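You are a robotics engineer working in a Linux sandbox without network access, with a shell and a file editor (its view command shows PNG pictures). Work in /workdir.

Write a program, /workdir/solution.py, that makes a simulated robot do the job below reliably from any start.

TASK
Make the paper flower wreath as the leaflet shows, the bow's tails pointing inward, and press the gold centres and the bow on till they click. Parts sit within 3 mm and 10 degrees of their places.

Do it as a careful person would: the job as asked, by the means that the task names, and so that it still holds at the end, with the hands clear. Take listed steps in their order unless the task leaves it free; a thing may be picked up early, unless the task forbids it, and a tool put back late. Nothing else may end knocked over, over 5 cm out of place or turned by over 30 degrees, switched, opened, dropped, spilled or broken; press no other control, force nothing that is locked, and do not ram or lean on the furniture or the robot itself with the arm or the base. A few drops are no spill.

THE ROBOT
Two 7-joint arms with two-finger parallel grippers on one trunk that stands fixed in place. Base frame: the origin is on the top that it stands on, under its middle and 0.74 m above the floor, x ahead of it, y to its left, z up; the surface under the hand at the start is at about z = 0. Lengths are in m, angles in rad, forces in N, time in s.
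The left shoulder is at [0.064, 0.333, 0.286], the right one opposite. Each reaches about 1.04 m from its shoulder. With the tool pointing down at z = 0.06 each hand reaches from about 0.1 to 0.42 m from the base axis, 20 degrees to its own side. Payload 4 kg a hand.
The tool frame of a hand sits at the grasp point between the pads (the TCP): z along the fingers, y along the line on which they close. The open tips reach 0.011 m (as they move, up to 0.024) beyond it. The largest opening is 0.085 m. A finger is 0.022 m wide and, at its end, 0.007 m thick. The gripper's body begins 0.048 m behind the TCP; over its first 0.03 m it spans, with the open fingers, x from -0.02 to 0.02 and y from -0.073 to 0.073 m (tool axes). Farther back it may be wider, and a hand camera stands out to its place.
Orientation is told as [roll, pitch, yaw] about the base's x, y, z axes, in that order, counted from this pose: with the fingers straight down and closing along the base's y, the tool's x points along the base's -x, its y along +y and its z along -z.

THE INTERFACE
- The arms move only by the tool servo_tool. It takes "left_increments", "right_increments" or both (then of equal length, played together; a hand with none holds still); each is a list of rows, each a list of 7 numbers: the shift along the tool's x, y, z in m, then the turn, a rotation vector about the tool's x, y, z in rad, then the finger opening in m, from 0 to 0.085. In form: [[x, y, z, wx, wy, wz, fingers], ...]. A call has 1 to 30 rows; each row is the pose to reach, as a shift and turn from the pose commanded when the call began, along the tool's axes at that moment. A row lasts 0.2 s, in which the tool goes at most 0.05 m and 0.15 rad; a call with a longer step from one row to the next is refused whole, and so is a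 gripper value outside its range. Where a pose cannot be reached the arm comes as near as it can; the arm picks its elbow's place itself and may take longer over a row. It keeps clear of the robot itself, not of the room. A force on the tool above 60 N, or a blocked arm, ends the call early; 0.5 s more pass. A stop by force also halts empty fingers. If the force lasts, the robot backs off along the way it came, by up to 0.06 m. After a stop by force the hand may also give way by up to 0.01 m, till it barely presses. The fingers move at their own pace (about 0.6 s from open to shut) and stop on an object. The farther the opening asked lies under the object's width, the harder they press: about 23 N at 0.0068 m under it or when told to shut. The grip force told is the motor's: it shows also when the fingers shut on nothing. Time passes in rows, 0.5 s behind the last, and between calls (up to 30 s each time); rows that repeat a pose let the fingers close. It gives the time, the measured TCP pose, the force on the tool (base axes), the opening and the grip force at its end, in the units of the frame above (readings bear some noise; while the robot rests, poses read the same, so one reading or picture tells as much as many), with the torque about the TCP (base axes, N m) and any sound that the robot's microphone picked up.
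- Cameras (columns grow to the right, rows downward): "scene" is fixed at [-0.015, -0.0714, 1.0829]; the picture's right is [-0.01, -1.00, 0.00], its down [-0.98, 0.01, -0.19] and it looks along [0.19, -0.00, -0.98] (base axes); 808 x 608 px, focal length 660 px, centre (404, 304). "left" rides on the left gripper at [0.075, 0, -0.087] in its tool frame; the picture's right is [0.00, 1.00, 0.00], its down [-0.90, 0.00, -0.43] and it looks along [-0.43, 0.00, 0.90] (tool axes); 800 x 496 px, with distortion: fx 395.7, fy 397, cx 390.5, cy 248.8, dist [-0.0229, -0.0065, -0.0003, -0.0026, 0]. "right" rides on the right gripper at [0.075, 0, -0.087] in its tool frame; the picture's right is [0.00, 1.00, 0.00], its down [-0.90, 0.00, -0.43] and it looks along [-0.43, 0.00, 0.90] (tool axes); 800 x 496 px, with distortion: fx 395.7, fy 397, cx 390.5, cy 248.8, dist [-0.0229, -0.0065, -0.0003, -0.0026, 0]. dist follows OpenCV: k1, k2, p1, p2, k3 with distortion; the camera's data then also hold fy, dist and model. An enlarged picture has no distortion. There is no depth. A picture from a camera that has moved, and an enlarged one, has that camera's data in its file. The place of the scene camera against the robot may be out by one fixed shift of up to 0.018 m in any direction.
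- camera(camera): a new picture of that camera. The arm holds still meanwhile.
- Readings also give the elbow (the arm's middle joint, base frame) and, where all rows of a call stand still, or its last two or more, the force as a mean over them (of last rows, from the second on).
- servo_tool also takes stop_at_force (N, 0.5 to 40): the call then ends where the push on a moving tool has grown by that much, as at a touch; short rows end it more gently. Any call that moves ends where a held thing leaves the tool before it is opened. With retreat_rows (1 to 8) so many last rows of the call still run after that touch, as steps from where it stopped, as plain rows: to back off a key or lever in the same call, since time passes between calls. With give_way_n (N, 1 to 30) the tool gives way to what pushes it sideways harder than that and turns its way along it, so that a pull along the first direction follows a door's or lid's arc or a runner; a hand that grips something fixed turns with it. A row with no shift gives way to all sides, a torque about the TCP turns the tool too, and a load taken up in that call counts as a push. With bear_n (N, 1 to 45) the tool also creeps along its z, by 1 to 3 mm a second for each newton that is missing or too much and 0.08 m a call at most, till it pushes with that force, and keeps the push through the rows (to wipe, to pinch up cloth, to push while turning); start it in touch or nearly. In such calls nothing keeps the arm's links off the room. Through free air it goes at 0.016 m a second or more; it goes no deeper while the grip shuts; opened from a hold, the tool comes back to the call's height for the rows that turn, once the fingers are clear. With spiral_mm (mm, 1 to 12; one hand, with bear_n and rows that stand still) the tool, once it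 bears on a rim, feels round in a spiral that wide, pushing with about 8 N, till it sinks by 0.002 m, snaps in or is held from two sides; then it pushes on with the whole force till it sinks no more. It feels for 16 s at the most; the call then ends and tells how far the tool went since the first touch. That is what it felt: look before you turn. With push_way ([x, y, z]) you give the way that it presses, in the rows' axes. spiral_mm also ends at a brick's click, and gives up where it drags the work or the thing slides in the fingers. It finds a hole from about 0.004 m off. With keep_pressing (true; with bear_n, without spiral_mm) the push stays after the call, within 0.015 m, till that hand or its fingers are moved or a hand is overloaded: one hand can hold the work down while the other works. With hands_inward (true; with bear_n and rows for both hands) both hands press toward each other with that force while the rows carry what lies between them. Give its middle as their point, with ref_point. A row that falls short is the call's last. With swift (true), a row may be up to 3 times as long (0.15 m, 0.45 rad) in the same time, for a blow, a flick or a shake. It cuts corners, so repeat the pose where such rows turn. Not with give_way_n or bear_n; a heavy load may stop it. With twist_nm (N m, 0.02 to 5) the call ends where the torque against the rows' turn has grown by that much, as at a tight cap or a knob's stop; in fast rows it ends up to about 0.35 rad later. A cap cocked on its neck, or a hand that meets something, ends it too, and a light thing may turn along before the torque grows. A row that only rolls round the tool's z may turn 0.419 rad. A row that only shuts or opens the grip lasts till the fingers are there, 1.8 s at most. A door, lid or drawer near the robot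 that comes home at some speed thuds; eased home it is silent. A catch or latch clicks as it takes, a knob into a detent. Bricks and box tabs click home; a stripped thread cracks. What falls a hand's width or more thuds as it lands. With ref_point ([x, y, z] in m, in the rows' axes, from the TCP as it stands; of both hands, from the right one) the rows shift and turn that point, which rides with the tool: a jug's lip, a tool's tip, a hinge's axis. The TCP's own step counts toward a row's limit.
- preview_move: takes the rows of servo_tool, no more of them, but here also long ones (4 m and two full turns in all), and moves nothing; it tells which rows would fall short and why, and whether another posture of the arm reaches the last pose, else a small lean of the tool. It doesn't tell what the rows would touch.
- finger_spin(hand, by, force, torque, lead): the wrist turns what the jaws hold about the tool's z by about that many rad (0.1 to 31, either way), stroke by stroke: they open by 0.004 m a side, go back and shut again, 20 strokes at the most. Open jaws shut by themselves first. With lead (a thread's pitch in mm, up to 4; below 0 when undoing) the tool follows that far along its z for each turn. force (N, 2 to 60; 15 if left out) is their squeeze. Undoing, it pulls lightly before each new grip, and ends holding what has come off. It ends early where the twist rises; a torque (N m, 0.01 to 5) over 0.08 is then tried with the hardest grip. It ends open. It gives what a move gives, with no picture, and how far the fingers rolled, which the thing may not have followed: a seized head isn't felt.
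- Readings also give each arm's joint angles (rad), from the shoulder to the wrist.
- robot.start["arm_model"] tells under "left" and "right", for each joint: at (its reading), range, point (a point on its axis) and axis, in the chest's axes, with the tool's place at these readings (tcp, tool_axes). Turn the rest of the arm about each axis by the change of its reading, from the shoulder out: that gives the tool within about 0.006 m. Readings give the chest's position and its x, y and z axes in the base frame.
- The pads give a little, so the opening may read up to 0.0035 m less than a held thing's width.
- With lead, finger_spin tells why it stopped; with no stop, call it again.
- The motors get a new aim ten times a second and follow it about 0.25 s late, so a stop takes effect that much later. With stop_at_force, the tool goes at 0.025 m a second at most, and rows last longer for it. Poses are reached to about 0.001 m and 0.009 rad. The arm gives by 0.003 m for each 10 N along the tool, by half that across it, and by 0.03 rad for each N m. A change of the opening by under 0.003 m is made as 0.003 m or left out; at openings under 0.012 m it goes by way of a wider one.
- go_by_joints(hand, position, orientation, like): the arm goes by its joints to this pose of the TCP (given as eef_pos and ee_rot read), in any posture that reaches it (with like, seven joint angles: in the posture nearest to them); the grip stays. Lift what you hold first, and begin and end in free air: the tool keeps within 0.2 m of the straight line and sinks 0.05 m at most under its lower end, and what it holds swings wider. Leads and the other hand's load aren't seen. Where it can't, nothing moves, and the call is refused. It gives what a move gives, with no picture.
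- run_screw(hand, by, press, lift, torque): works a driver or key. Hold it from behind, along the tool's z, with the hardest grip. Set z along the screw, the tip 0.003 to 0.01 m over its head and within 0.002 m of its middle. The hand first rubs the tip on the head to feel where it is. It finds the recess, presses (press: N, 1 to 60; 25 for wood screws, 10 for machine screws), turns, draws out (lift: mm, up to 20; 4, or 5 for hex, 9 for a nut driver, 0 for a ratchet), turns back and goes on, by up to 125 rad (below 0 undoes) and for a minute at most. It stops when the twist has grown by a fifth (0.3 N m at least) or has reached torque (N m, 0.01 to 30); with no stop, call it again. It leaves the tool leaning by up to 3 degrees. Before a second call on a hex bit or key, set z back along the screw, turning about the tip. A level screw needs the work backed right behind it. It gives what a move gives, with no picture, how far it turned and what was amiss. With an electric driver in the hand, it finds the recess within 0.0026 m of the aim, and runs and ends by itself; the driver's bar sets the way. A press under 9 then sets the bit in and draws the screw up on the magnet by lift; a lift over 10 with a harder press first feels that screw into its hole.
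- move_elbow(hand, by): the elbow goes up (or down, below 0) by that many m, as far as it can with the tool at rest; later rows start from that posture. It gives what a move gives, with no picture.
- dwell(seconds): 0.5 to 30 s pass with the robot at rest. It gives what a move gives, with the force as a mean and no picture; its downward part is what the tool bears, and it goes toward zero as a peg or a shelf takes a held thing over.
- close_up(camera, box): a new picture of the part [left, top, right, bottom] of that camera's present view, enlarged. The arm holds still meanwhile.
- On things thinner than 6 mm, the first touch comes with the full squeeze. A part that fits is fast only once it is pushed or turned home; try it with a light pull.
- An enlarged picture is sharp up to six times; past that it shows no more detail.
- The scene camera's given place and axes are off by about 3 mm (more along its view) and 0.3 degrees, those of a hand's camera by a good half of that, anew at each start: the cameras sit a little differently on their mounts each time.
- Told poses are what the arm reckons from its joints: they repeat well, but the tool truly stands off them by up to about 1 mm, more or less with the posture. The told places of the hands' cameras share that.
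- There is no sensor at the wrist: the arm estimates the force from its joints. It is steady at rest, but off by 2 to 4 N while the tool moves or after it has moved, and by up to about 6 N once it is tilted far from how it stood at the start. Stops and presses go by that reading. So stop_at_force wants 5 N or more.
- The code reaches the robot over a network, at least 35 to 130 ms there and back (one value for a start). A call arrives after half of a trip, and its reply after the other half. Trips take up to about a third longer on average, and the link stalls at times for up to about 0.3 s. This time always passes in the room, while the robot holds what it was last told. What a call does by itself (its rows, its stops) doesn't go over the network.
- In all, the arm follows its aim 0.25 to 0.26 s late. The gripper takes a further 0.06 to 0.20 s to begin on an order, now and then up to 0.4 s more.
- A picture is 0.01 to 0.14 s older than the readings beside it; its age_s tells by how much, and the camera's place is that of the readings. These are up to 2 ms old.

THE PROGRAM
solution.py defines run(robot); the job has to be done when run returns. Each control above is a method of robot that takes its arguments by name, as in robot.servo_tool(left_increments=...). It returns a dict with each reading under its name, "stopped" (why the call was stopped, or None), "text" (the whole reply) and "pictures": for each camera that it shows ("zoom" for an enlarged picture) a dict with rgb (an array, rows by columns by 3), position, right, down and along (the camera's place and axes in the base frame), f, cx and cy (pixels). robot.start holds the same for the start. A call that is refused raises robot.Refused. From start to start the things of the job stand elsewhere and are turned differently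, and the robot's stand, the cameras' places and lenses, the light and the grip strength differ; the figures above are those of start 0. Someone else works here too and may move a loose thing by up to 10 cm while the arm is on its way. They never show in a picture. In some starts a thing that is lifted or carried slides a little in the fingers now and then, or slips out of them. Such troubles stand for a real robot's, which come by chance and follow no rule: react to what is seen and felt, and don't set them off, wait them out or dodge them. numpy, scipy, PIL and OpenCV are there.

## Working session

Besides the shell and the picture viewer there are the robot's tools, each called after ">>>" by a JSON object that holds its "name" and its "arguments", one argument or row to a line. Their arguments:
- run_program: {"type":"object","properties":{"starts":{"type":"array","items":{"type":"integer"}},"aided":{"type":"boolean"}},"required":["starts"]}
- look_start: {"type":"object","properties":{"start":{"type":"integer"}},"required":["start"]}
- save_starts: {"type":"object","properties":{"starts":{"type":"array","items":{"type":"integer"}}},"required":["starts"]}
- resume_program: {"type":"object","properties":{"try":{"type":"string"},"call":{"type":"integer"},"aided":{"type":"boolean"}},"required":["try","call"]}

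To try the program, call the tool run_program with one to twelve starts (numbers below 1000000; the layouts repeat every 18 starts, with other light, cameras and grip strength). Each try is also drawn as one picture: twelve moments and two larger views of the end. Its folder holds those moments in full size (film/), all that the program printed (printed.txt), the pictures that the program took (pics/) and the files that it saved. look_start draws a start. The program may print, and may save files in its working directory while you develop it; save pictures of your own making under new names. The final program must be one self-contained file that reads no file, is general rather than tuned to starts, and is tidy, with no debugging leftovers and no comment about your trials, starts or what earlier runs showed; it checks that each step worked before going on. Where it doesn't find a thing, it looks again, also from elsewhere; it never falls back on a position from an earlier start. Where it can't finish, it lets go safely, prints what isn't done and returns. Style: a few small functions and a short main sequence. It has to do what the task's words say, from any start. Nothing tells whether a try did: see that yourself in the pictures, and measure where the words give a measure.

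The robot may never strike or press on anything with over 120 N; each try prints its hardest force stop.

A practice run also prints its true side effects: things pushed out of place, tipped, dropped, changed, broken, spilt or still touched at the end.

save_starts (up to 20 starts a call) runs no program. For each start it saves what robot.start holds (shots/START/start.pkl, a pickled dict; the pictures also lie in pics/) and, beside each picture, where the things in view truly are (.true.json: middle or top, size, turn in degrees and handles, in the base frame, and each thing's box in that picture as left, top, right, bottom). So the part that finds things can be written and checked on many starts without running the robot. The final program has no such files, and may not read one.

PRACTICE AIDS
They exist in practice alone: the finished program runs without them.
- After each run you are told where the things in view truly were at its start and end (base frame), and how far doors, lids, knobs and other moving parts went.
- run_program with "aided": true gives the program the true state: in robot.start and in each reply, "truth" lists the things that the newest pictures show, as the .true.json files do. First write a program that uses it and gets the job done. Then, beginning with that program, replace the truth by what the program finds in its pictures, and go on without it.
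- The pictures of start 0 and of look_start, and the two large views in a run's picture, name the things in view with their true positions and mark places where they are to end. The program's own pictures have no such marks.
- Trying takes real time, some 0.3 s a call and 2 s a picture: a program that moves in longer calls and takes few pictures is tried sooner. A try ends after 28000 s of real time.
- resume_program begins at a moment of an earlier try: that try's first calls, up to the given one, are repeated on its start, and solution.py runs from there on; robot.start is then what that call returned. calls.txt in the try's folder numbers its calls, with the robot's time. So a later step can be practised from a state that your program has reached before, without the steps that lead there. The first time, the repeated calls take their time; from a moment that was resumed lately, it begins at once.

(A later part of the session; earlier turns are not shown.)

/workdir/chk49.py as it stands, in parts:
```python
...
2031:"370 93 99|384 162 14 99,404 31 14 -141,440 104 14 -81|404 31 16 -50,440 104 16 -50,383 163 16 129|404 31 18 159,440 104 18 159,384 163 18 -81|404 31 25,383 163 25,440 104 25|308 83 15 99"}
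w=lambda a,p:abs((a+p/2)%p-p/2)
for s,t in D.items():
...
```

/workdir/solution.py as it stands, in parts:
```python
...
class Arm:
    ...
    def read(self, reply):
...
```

View /workdir/v/ends49.png

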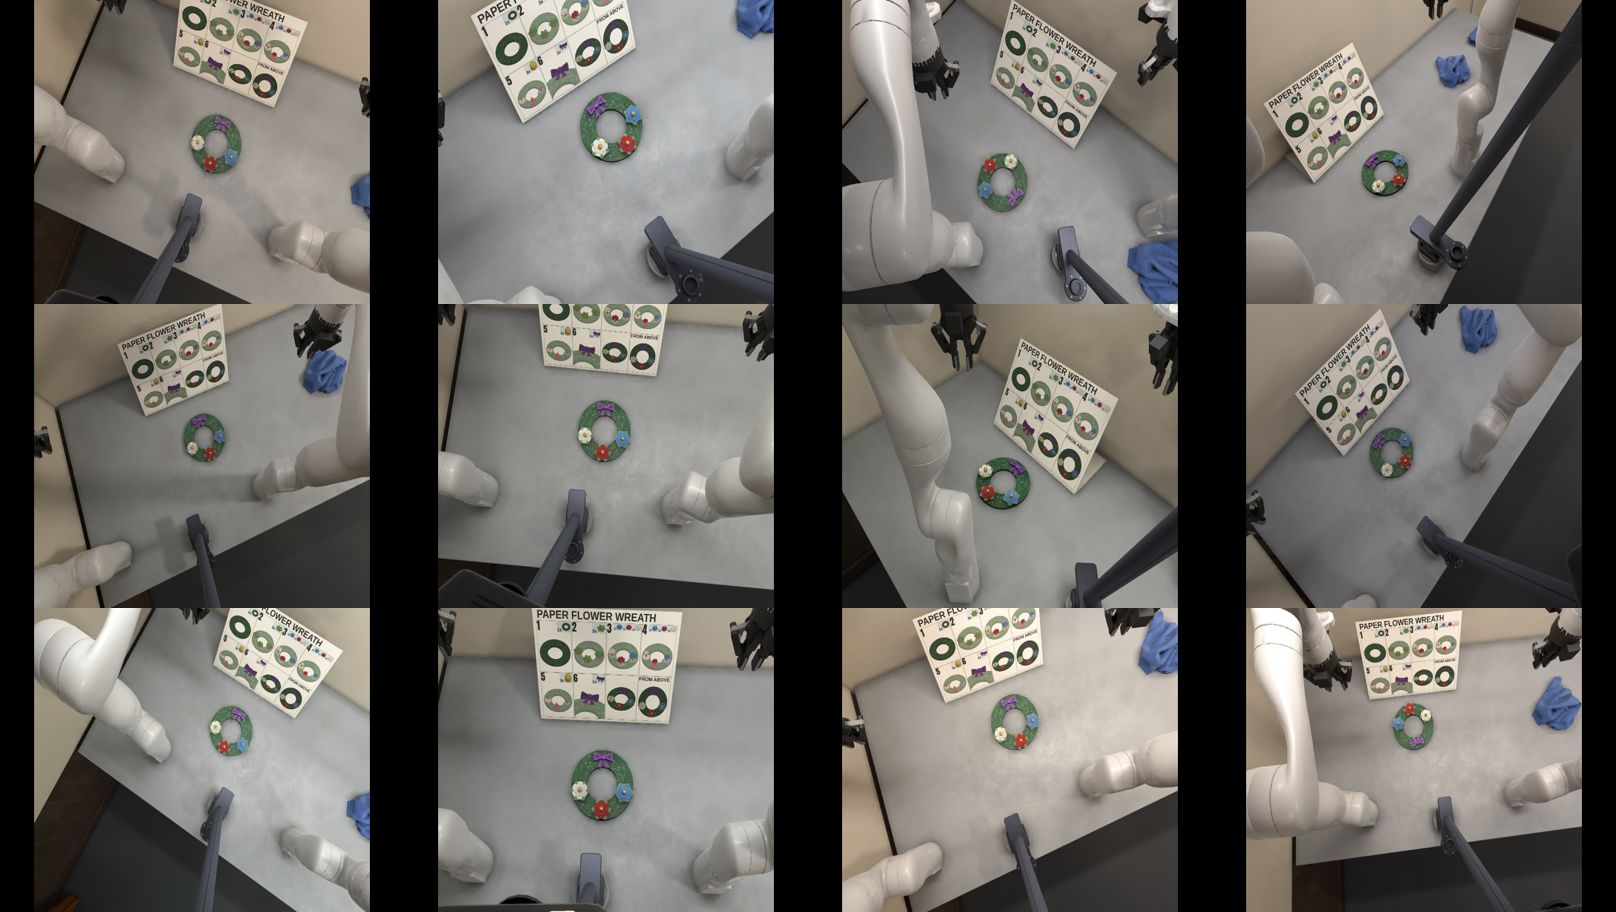

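>>> {"name": "run_program", "arguments": {
  "starts": [2032,2033,2034,2035,2036,2037]
}}

```text
start 2032: the program ran to its end; ended at 558 s after 358 calls; force stops 0; side effects: none; picture: runs/050_start2032/film.png
truly, at the start (base frame, m): wreath ring middle [0.32, -0.07, 0.012], turned -90.0 degrees; leaf rosette middle [0.44, 0.095, 0.005], turned -95.0 degrees; large white flower middle [0.461, -0.132, 0.004], turned 78.0 degrees; small white flower middle [0.309, 0.197, 0.003], turned -129.0 degrees; leaf rosette middle [0.521, -0.366, 0.005], turned -121.0 degrees; large red flower middle [0.226, 0.13, 0.004], turned -72.0 degrees; small red flower middle [0.218, -0.286, 0.003], turned 106.0 degrees; leaf rosette middle [0.116, 0.186, 0.005], turned -174.0 degrees; large blue flower middle [0.332, -0.379, 0.004], turned -84.0 degrees; small blue flower middle [0.302, 0.305, 0.003], turned 90.0 degrees; gold flower centre middle [0.191, 0.012, 0.006], turned -126.0 degrees; gold flower centre middle [0.46, -0.032, 0.006], turned 22.0 degrees; purple paper bow middle [0.382, -0.208, 0.006], turned 177.0 degrees; wreath leaflet middle [0.601, -0.07, 0.133], turned -90.0 degrees
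truly, at the end (base frame, m): wreath ring middle [0.318, -0.068, 0.012], turned -90.0 degrees; leaf rosette middle [0.294, -0.134, 0.014], turned -150.0 degrees; large white flower middle [0.295, -0.001, 0.016], turned 61.0 degrees; small white flower middle [0.294, -0.001, 0.018], turned -150.0 degrees; leaf rosette middle [0.248, -0.068, 0.014], turned -90.0 degrees; large red flower middle [0.247, -0.068, 0.016], turned -59.0 degrees; small red flower middle [0.248, -0.068, 0.018], turned 151.0 degrees; leaf rosette middle [0.294, -0.001, 0.014], turned 149.0 degrees; large blue flower middle [0.294, -0.135, 0.016], turned 1.0 degrees; small blue flower middle [0.294, -0.134, 0.018], turned 91.0 degrees; gold flower centre middle [0.294, -0.001, 0.025], turned -156.0 degrees; gold flower centre middle [0.294, -0.135, 0.025], turned -27.0 degrees; gold flower centre middle [0.247, -0.068, 0.025], turned 47.0 degrees; purple paper bow middle [0.381, -0.068, 0.015], turned -90.0 degrees
The wreath is done.

start 2033: the program ran to its end; ended at 547 s after 322 calls; force stops 0; side effects: none; picture: runs/050_start2033/film.png
truly, at the start (base frame, m): wreath ring middle [0.293, -0.078, 0.012], turned -94.0 degrees; leaf rosette middle [0.112, 0.044, 0.005], turned -19.0 degrees; large white flower middle [0.441, -0.369, 0.004], turned 118.0 degrees; small white flower middle [0.335, 0.174, 0.003], turned -122.0 degrees; leaf rosette middle [0.194, -0.265, 0.005], turned -51.0 degrees; large red flower middle [0.341, 0.083, 0.004], turned -72.0 degrees; small red flower middle [0.369, -0.283, 0.003], turned -70.0 degrees; leaf rosette middle [0.053, 0.137, 0.005], turned 130.0 degrees; large blue flower middle [0.234, -0.358, 0.004],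 turned 104.0 degrees; small blue flower middle [0.204, 0.251, 0.003], turned -60.0 degrees; gold flower centre middle [0.284, 0.12, 0.006], turned 147.0 degrees; gold flower centre middle [0.196, 0.146, 0.006], turned 169.0 degrees; gold flower centre middle [0.333, -0.216, 0.006], turned -2.0 degrees; purple paper bow middle [0.096, -0.119, 0.006], turned -74.0 degrees; wreath leaflet middle [0.556, -0.072, 0.133], turned -91.0 degrees
truly, at the end (base frame, m): wreath ring middle [0.293, -0.078, 0.012], turned -94.0 degrees; leaf rosette middle [0.274, -0.009, 0.014], turned 26.0 degrees; large white flower middle [0.274, -0.009, 0.016], turned -123.0 degrees; small white flower middle [0.274, -0.009, 0.018], turned -154.0 degrees; leaf rosette middle [0.264, -0.142, 0.014], turned -34.0 degrees; large red flower middle [0.222, -0.072, 0.016], turned -63.0 degrees; small red flower middle [0.222, -0.072, 0.018], turned -34.0 degrees; leaf rosette middle [0.222, -0.072, 0.014], turned 86.0 degrees; large blue flower middle [0.264, -0.142, 0.016], turned 177.0 degrees; small blue flower middle [0.264, -0.142, 0.018], turned -154.0 degrees; gold flower centre middle [0.274, -0.009, 0.025], turned 133.0 degrees; gold flower centre middle [0.264, -0.142, 0.025], turned 116.0 degrees; gold flower centre middle [0.222, -0.072, 0.025], turned 4.0 degrees; purple paper bow middle [0.355, -0.082, 0.015], turned -94.0 degrees
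Trouble with the green leaf: it is not where it was seen.
The wreath is done.

start 2034: the program ran to its end; ended at 648 s after 384 calls; force stops 0; side effects: none; picture: runs/050_start2034/film.png
truly, at the start (base frame, m): wreath ring middle [0.314, -0.079, 0.012], turned 179.0 degrees; leaf rosette middle [0.195, 0.174, 0.005], turned 9.0 degrees; large white flower middle [0.265, -0.426, 0.004], turned 17.0 degrees; leaf rosette middle [0.131, -0.099, 0.005], turned 125.0 degrees; large red flower middle [0.397, -0.293, 0.004], turned -167.0 degrees; small red flower middle [0.337, -0.494, 0.003], turned -157.0 degrees; leaf rosette middle [0.385, 0.172, 0.005], turned 138.0 degrees; large blue flower middle [0.36, -0.388, 0.004], turned 150.0 degrees; small blue flower middle [0.103, 0.003, 0.003], turned -93.0 degrees; gold flower centre middle [0.255, -0.206, 0.006], turned 89.0 degrees; gold flower centre middle [0.16, 0.012, 0.006], turned 146.0 degrees; gold flower centre middle [0.308, -0.252, 0.006], turned 145.0 degrees; wreath leaflet middle [0.58, -0.145, 0.133], turned -94.0 degrees; blue snowflake t-shirt middle [0.376, -0.796, 0.024], its own corners (two of the hem, then the upper outer ends) [[0.353, -0.781, 0.002], [0.298, -0.754, 0.003], [0.314, -0.738, 0.004], [0.444, -0.819, 0.001]], the middle of its top edge [0.342, -0.681, 0.002], 26% lying open
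truly, at the end (base frame, m): wreath ring middle [0.315, -0.079, 0.012], turned 179.0 degrees; leaf rosette middle [0.381, -0.056, 0.014], turned -60.0 degrees; large white flower middle [0.382, -0.056, 0.016], turned 90.0 degrees; small white flower middle [0.381, -0.056, 0.018], turned 59.0 degrees; leaf rosette middle [0.248, -0.054, 0.014], turned 120.0 degrees; large red flower middle [0.315, -0.008, 0.016], turned -89.0 degrees; small red flower middle [0.316, -0.008, 0.018], turned -61.0 degrees; leaf rosette middle [0.316, -0.008, 0.014], turned 119.0 degrees; large blue flower middle [0.248, -0.054, 0.016], turned -90.0 degrees; small blue flower middle [0.248, -0.054, 0.018], turned -121.0 degrees; gold flower centre middle [0.382, -0.056, 0.025], turned 85.0 degrees; gold flower centre middle [0.315, -0.008, 0.025], turned 165.0 degrees; gold flower centre middle [0.248, -0.054, 0.025], turned -176.0 degrees; purple paper bow middle [0.314, -0.142, 0.015], turned 179.0 degrees
Trouble with the green leaf: the part left the fingers.
Trouble with the white small: the fingers did not close on it.
Trouble with the white small: it is not where it was seen.
The wreath is done.

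start 2035: the program ran to its end; ended at 547 s after 341 calls; force stops 0; side effects: none; picture: runs/050_start2035/film.png
truly, at the start (base frame, m): wreath ring middle [0.32, -0.12, 0.012], turned -90.0 degrees; leaf rosette middle [0.131, -0.085, 0.005], turned 100.0 degrees; large white flower middle [0.075, -0.217, 0.004], turned -104.0 degrees; small white flower middle [0.486, 0.204, 0.003], turned 7.0 degrees; leaf rosette middle [0.464, -0.419, 0.005], turned 165.0 degrees; large red flower middle [0.4, -0.31, 0.004], turned 144.0 degrees; small red flower middle [0.149, -0.169, 0.003], turned 157.0 degrees; leaf rosette middle [0.155, 0.157, 0.005], turned -29.0 degrees; large blue flower middle [0.3, -0.37, 0.004], turned -88.0 degrees; small blue flower middle [0.332, 0.19, 0.003], turned -18.0 degrees; gold flower centre middle [0.137, 0.012, 0.006], turned -137.0 degrees; gold flower centre middle [0.301, 0.056, 0.006], turned 156.0 degrees; gold flower centre middle [0.449, -0.133, 0.006], turned 77.0 degrees; purple paper bow middle [0.334, -0.485, 0.006], turned 23.0 degrees; wreath leaflet middle [0.58, -0.129, 0.133], turned -93.0 degrees
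truly, at the end (base frame, m): wreath ring middle [0.321, -0.119, 0.012], turned -90.0 degrees; leaf rosette middle [0.297, -0.053, 0.014], turned 90.0 degrees; large white flower middle [0.297, -0.053, 0.016], turned -59.0 degrees; small white flower middle [0.296, -0.053, 0.018], turned -30.0 degrees; leaf rosette middle [0.297, -0.186, 0.014], turned 30.0 degrees; large red flower middle [0.25, -0.12, 0.016], turned -179.0 degrees; small red flower middle [0.25, -0.12, 0.018], turned 149.0 degrees; leaf rosette middle [0.25, -0.12, 0.014], turned -90.0 degrees; large blue flower middle [0.297, -0.186, 0.016], turned -60.0 degrees; small blue flower middle [0.297, -0.187, 0.018], turned -91.0 degrees; gold flower centre middle [0.25, -0.12, 0.025], turned -147.0 degrees; gold flower centre middle [0.297, -0.053, 0.025], turned 145.0 degrees; gold flower centre middle [0.297, -0.186, 0.025], turned 47.0 degrees; purple paper bow middle [0.383, -0.119, 0.015], turned -90.0 degrees
The wreath is done.

start 2036: the program ran to its end; ended at 624 s after 375 calls; force stops 0; side effects: none; picture: runs/050_start2036/film.png
truly, at the start (base frame, m): wreath ring middle [0.222, 0.01, 0.012], turned -94.0 degrees; leaf rosette middle [0.335, 0.266, 0.005], turned 30.0 degrees; large white flower middle [0.254, -0.167, 0.004], turned 168.0 degrees; small white flower middle [0.317, 0.19, 0.003], turned 49.0 degrees; leaf rosette middle [0.009, -0.203, 0.005], turned -169.0 degrees; large red flower middle [0.095, 0.245, 0.004], turned -97.0 degrees; small red flower middle [0.189, -0.141, 0.003], turned 116.0 degrees; leaf rosette middle [0.257, 0.352, 0.005], turned -100.0 degrees; large blue flower middle [0.35, -0.185, 0.004], turned 70.0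 degrees; small blue flower middle [0.24, 0.202, 0.003], turned -107.0 degrees; gold flower centre middle [0.192, 0.154, 0.006], turned -120.0 degrees; gold flower centre middle [0.177, 0.281, 0.006], turned -174.0 degrees; gold flower centre middle [0.376, -0.061, 0.006], turned -23.0 degrees; wreath leaflet middle [0.505, 0.011, 0.133], turned -89.0 degrees
truly, at the end (base frame, m): wreath ring middle [0.222, 0.01, 0.012], turned -94.0 degrees; leaf rosette middle [0.202, 0.079, 0.014], turned 26.0 degrees; large white flower middle [0.202, 0.079, 0.016], turned 177.0 degrees; small white flower middle [0.202, 0.078, 0.018], turned 27.0 degrees; leaf rosette middle [0.151, 0.015, 0.014], turned 146.0 degrees; large red flower middle [0.151, 0.015, 0.016], turned -64.0 degrees; small red flower middle [0.151, 0.015, 0.018], turned 146.0 degrees; leaf rosette middle [0.193, -0.055, 0.014], turned 145.0 degrees; large blue flower middle [0.192, -0.055, 0.016], turned 116.0 degrees; small blue flower middle [0.192, -0.055, 0.018], turned -94.0 degrees; gold flower centre middle [0.202, 0.078, 0.025], turned -113.0 degrees; gold flower centre middle [0.193, -0.055, 0.025], turned -128.0 degrees; gold flower centre middle [0.151, 0.015, 0.025], turned 57.0 degrees; purple paper bow middle [0.284, 0.006, 0.015], turned -94.0 degrees
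Trouble with the green leaf: the fingers did not close on it.
Trouble with the green leaf: it is not where it was seen.
Trouble with the green leaf: it sits askew in the fingers.
The wreath is done.

start 2037: the program ran to its end; ended at 565 s after 356 calls; force stops 0; side effects: none; picture: runs/050_start2037/film.png
truly, at the start (base frame, m): wreath ring middle [0.285, 0.049, 0.012], turned -82.0 degrees; leaf rosette middle [0.276, 0.221, 0.005], turned -149.0 degrees; large white flower middle [0.114, -0.049, 0.004], turned 41.0 degrees; small white flower middle [0.416, 0.337, 0.003], turned 0.0 degrees; leaf rosette middle [0.202, -0.169, 0.005], turned -79.0 degrees; large red flower middle [0.175, 0.248, 0.004], turned 116.0 degrees; small red flower middle [0.339, -0.134, 0.003], turned 18.0 degrees; leaf rosette middle [0.262, 0.312, 0.005], turned 51.0 degrees; large blue flower middle [0.092, -0.201, 0.004], turned 101.0 degrees; small blue flower middle [0.361, 0.208, 0.003], turned 107.0 degrees; gold flower centre middle [0.352, 0.357, 0.006], turned -24.0 degrees; gold flower centre middle [0.369, 0.31, 0.006], turned 155.0 degrees; gold flower centre middle [0.359, -0.197, 0.006], turned 142.0 degrees; purple paper bow middle [0.087, 0.084, 0.006], turned -46.0 degrees; wreath leaflet middle [0.53, 0.096, 0.133], turned -90.0 degrees
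truly, at the end (base frame, m): wreath ring middle [0.285, 0.048, 0.012], turned -82.0 degrees; leaf rosette middle [0.252, 0.111, 0.014], turned -142.0 degrees; large white flower middle [0.252, 0.111, 0.016], turned 68.0 degrees; small white flower middle [0.252, 0.111, 0.018], turned -22.0 degrees; leaf rosette middle [0.271, -0.021, 0.014], turned -83.0 degrees; large red flower middle [0.215, 0.039, 0.016], turned 68.0 degrees; small red flower middle [0.215, 0.039, 0.018], turned 38.0 degrees; leaf rosette middle [0.215, 0.039, 0.014], turned 98.0 degrees; large blue flower middle [0.27, -0.021, 0.016], turned 128.0 degrees; small blue flower middle [0.27, -0.021, 0.018], turned 38.0 degrees; gold flower centre middle [0.27, -0.021, 0.025], turned -106.0 degrees; gold flower centre middle [0.252, 0.111, 0.025], turned 72.0 degrees; gold flower centre middle [0.215, 0.039, 0.025], turned -141.0 degrees; purple paper bow middle [0.347, 0.057, 0.015], turned -82.0 degrees; wreath leaflet middle [0.53, 0.096, 0.133], turned -90.0 degrees
Trouble with the green leaf: it is not where it was seen.
Trouble with the green leaf: it is not where it was seen.
Trouble with the red small: the part left the fingers.
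The wreath is done.
```

```bash
cd /workdir && python - <<'EOF'
s=open('chk49.py').read()
a=s.index('D={'); b=s.index('w=lambda')
D='''D={
2032:"318 -68 -90|294 -134 14 -150,248 -68 14 -90,294 -1 14 149|295 -1 16 61,247 -68 16 -59,294 -135 16 1|294 -1 18 -150,248 -68 18 151,294 -134 18 91|294 -1 25,294 -135 25,247 -68 25|381 -68 15 -90",
2033:"293 -78 -94|274 -9 14 26,264 -142 14 -34,222 -72 14 86|274 -9 16 -123,222 -72 16 -63,264 -142 16 177|274 -9 18 -154,222 -72 18 -34,264 -142 18 -154|274 -9 25,264 -142 25,222 -72 25|355 -82 15 -94",
2034:"315 -79 179|381 -56 14 -60,248 -54 14 120,316 -8 14 119|382 -56 16 90,315 -8 16 -89,248 -54 16 -90|381 -56 18 59,316 -8 18 -61,248 -54 18 -121|382 -56 25,315 -8 25,248 -54 25|314 -142 15 179",
2035:"321 -119 -90|297 -53 14 90,297 -186 14 30,250 -120 14 -90|297 -53 16 -59,250 -120 16 -179,297 -186 16 -60|296 -53 18 -30,250 -120 18 149,297 -187 18 -91|250 -120 25,297 -53 25,297 -186 25|383 -119 15 -90",
2036:"222 10 -94|202 79 14 26,151 15 14 146,193 -55 14 145|202 79 16 177,151 15 16 -64,192 -55 16 116|202 78 18 27,151 15 18 146,192 -55 18 -94|202 78 25,193 -55 25,151 15 25|284 6 15 -94",
2037:"285 48 -82|252 111 14 -142,271 -21 14 -83,215 39 14 98|252 111 16 68,215 39 16 68,270 -21 16 128|252 111 18 -22,215 39 18 38,270 -21 18 38|270 -21 25,252 111 25,215 39 25|347 57 15 -82"}
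'''
exec(s[:a]+D+s[b:])
from PIL import Image
import glob
o=Image.new('RGB',(404*3,304*2))
for i,s in enumerate(range(2032,2038)):
    o.paste(Image.open(sorted(glob.glob(f'runs/050_start{s}/film/*.png'))[-1]).convert('RGB').resize((404,304)),(404*(i%3),304*(i//3)))
o.save('v/ends50.png')
EOF
cat runs/049_start*/printed.txt runs/050_start*/printed.txt | sed -E 's/Trouble with the [a-z ]+: //' | sort | uniq -c; grep -l "left the fingers" runs/049_start*/printed.txt runs/050_start*/printed.txt; cmp solution.py runs/050_start2037/solution.py && echo unchanged
```

```text
2032 13 worst mm 1.3  deg 1  dz 0
2033 13 worst mm 1.1  deg 1  dz 0
2034 13 worst mm 1.2  deg 2  dz 0
2035 13 worst mm 1.3  deg 1  dz 0
2036 13 worst mm 1.1  deg 1  dz 0
2037 13 worst mm 0.9  deg 1  dz 0
     18 The wreath is done.
      8 it is not where it was seen.
      1 it sits askew in the fingers.
      3 the fingers did not close on it.
      6 the part left the fingers.
runs/049_start2020/printed.txt
runs/049_start2029/printed.txt
runs/050_start2034/printed.txt
runs/050_start2037/printed.txt
unchanged
```

View /workdir/v/ends50.png

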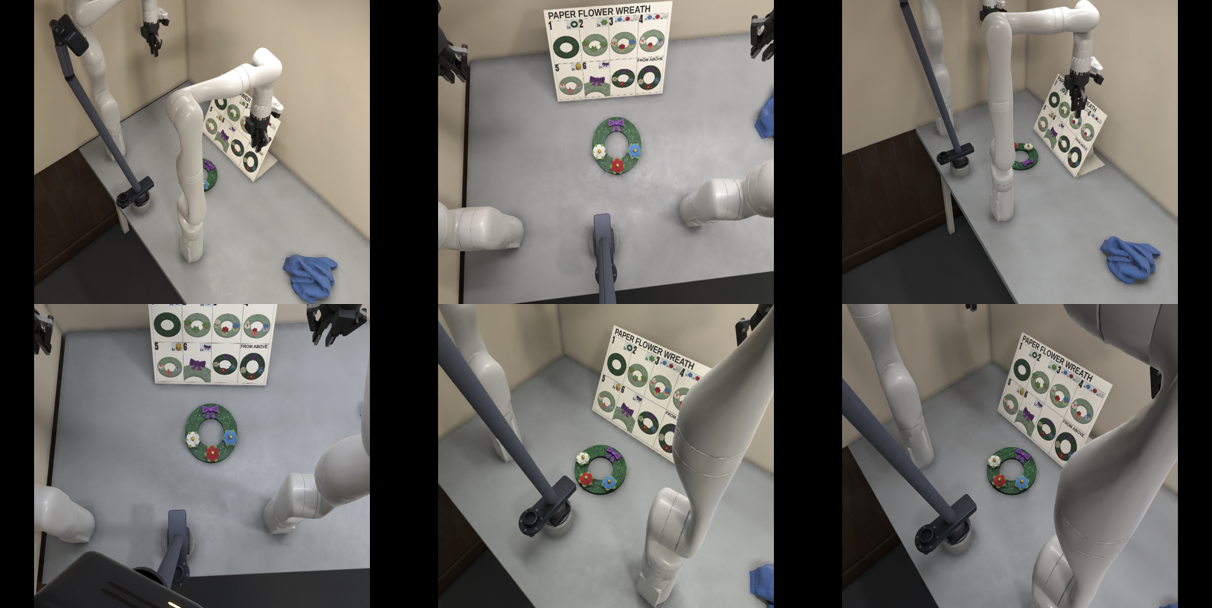

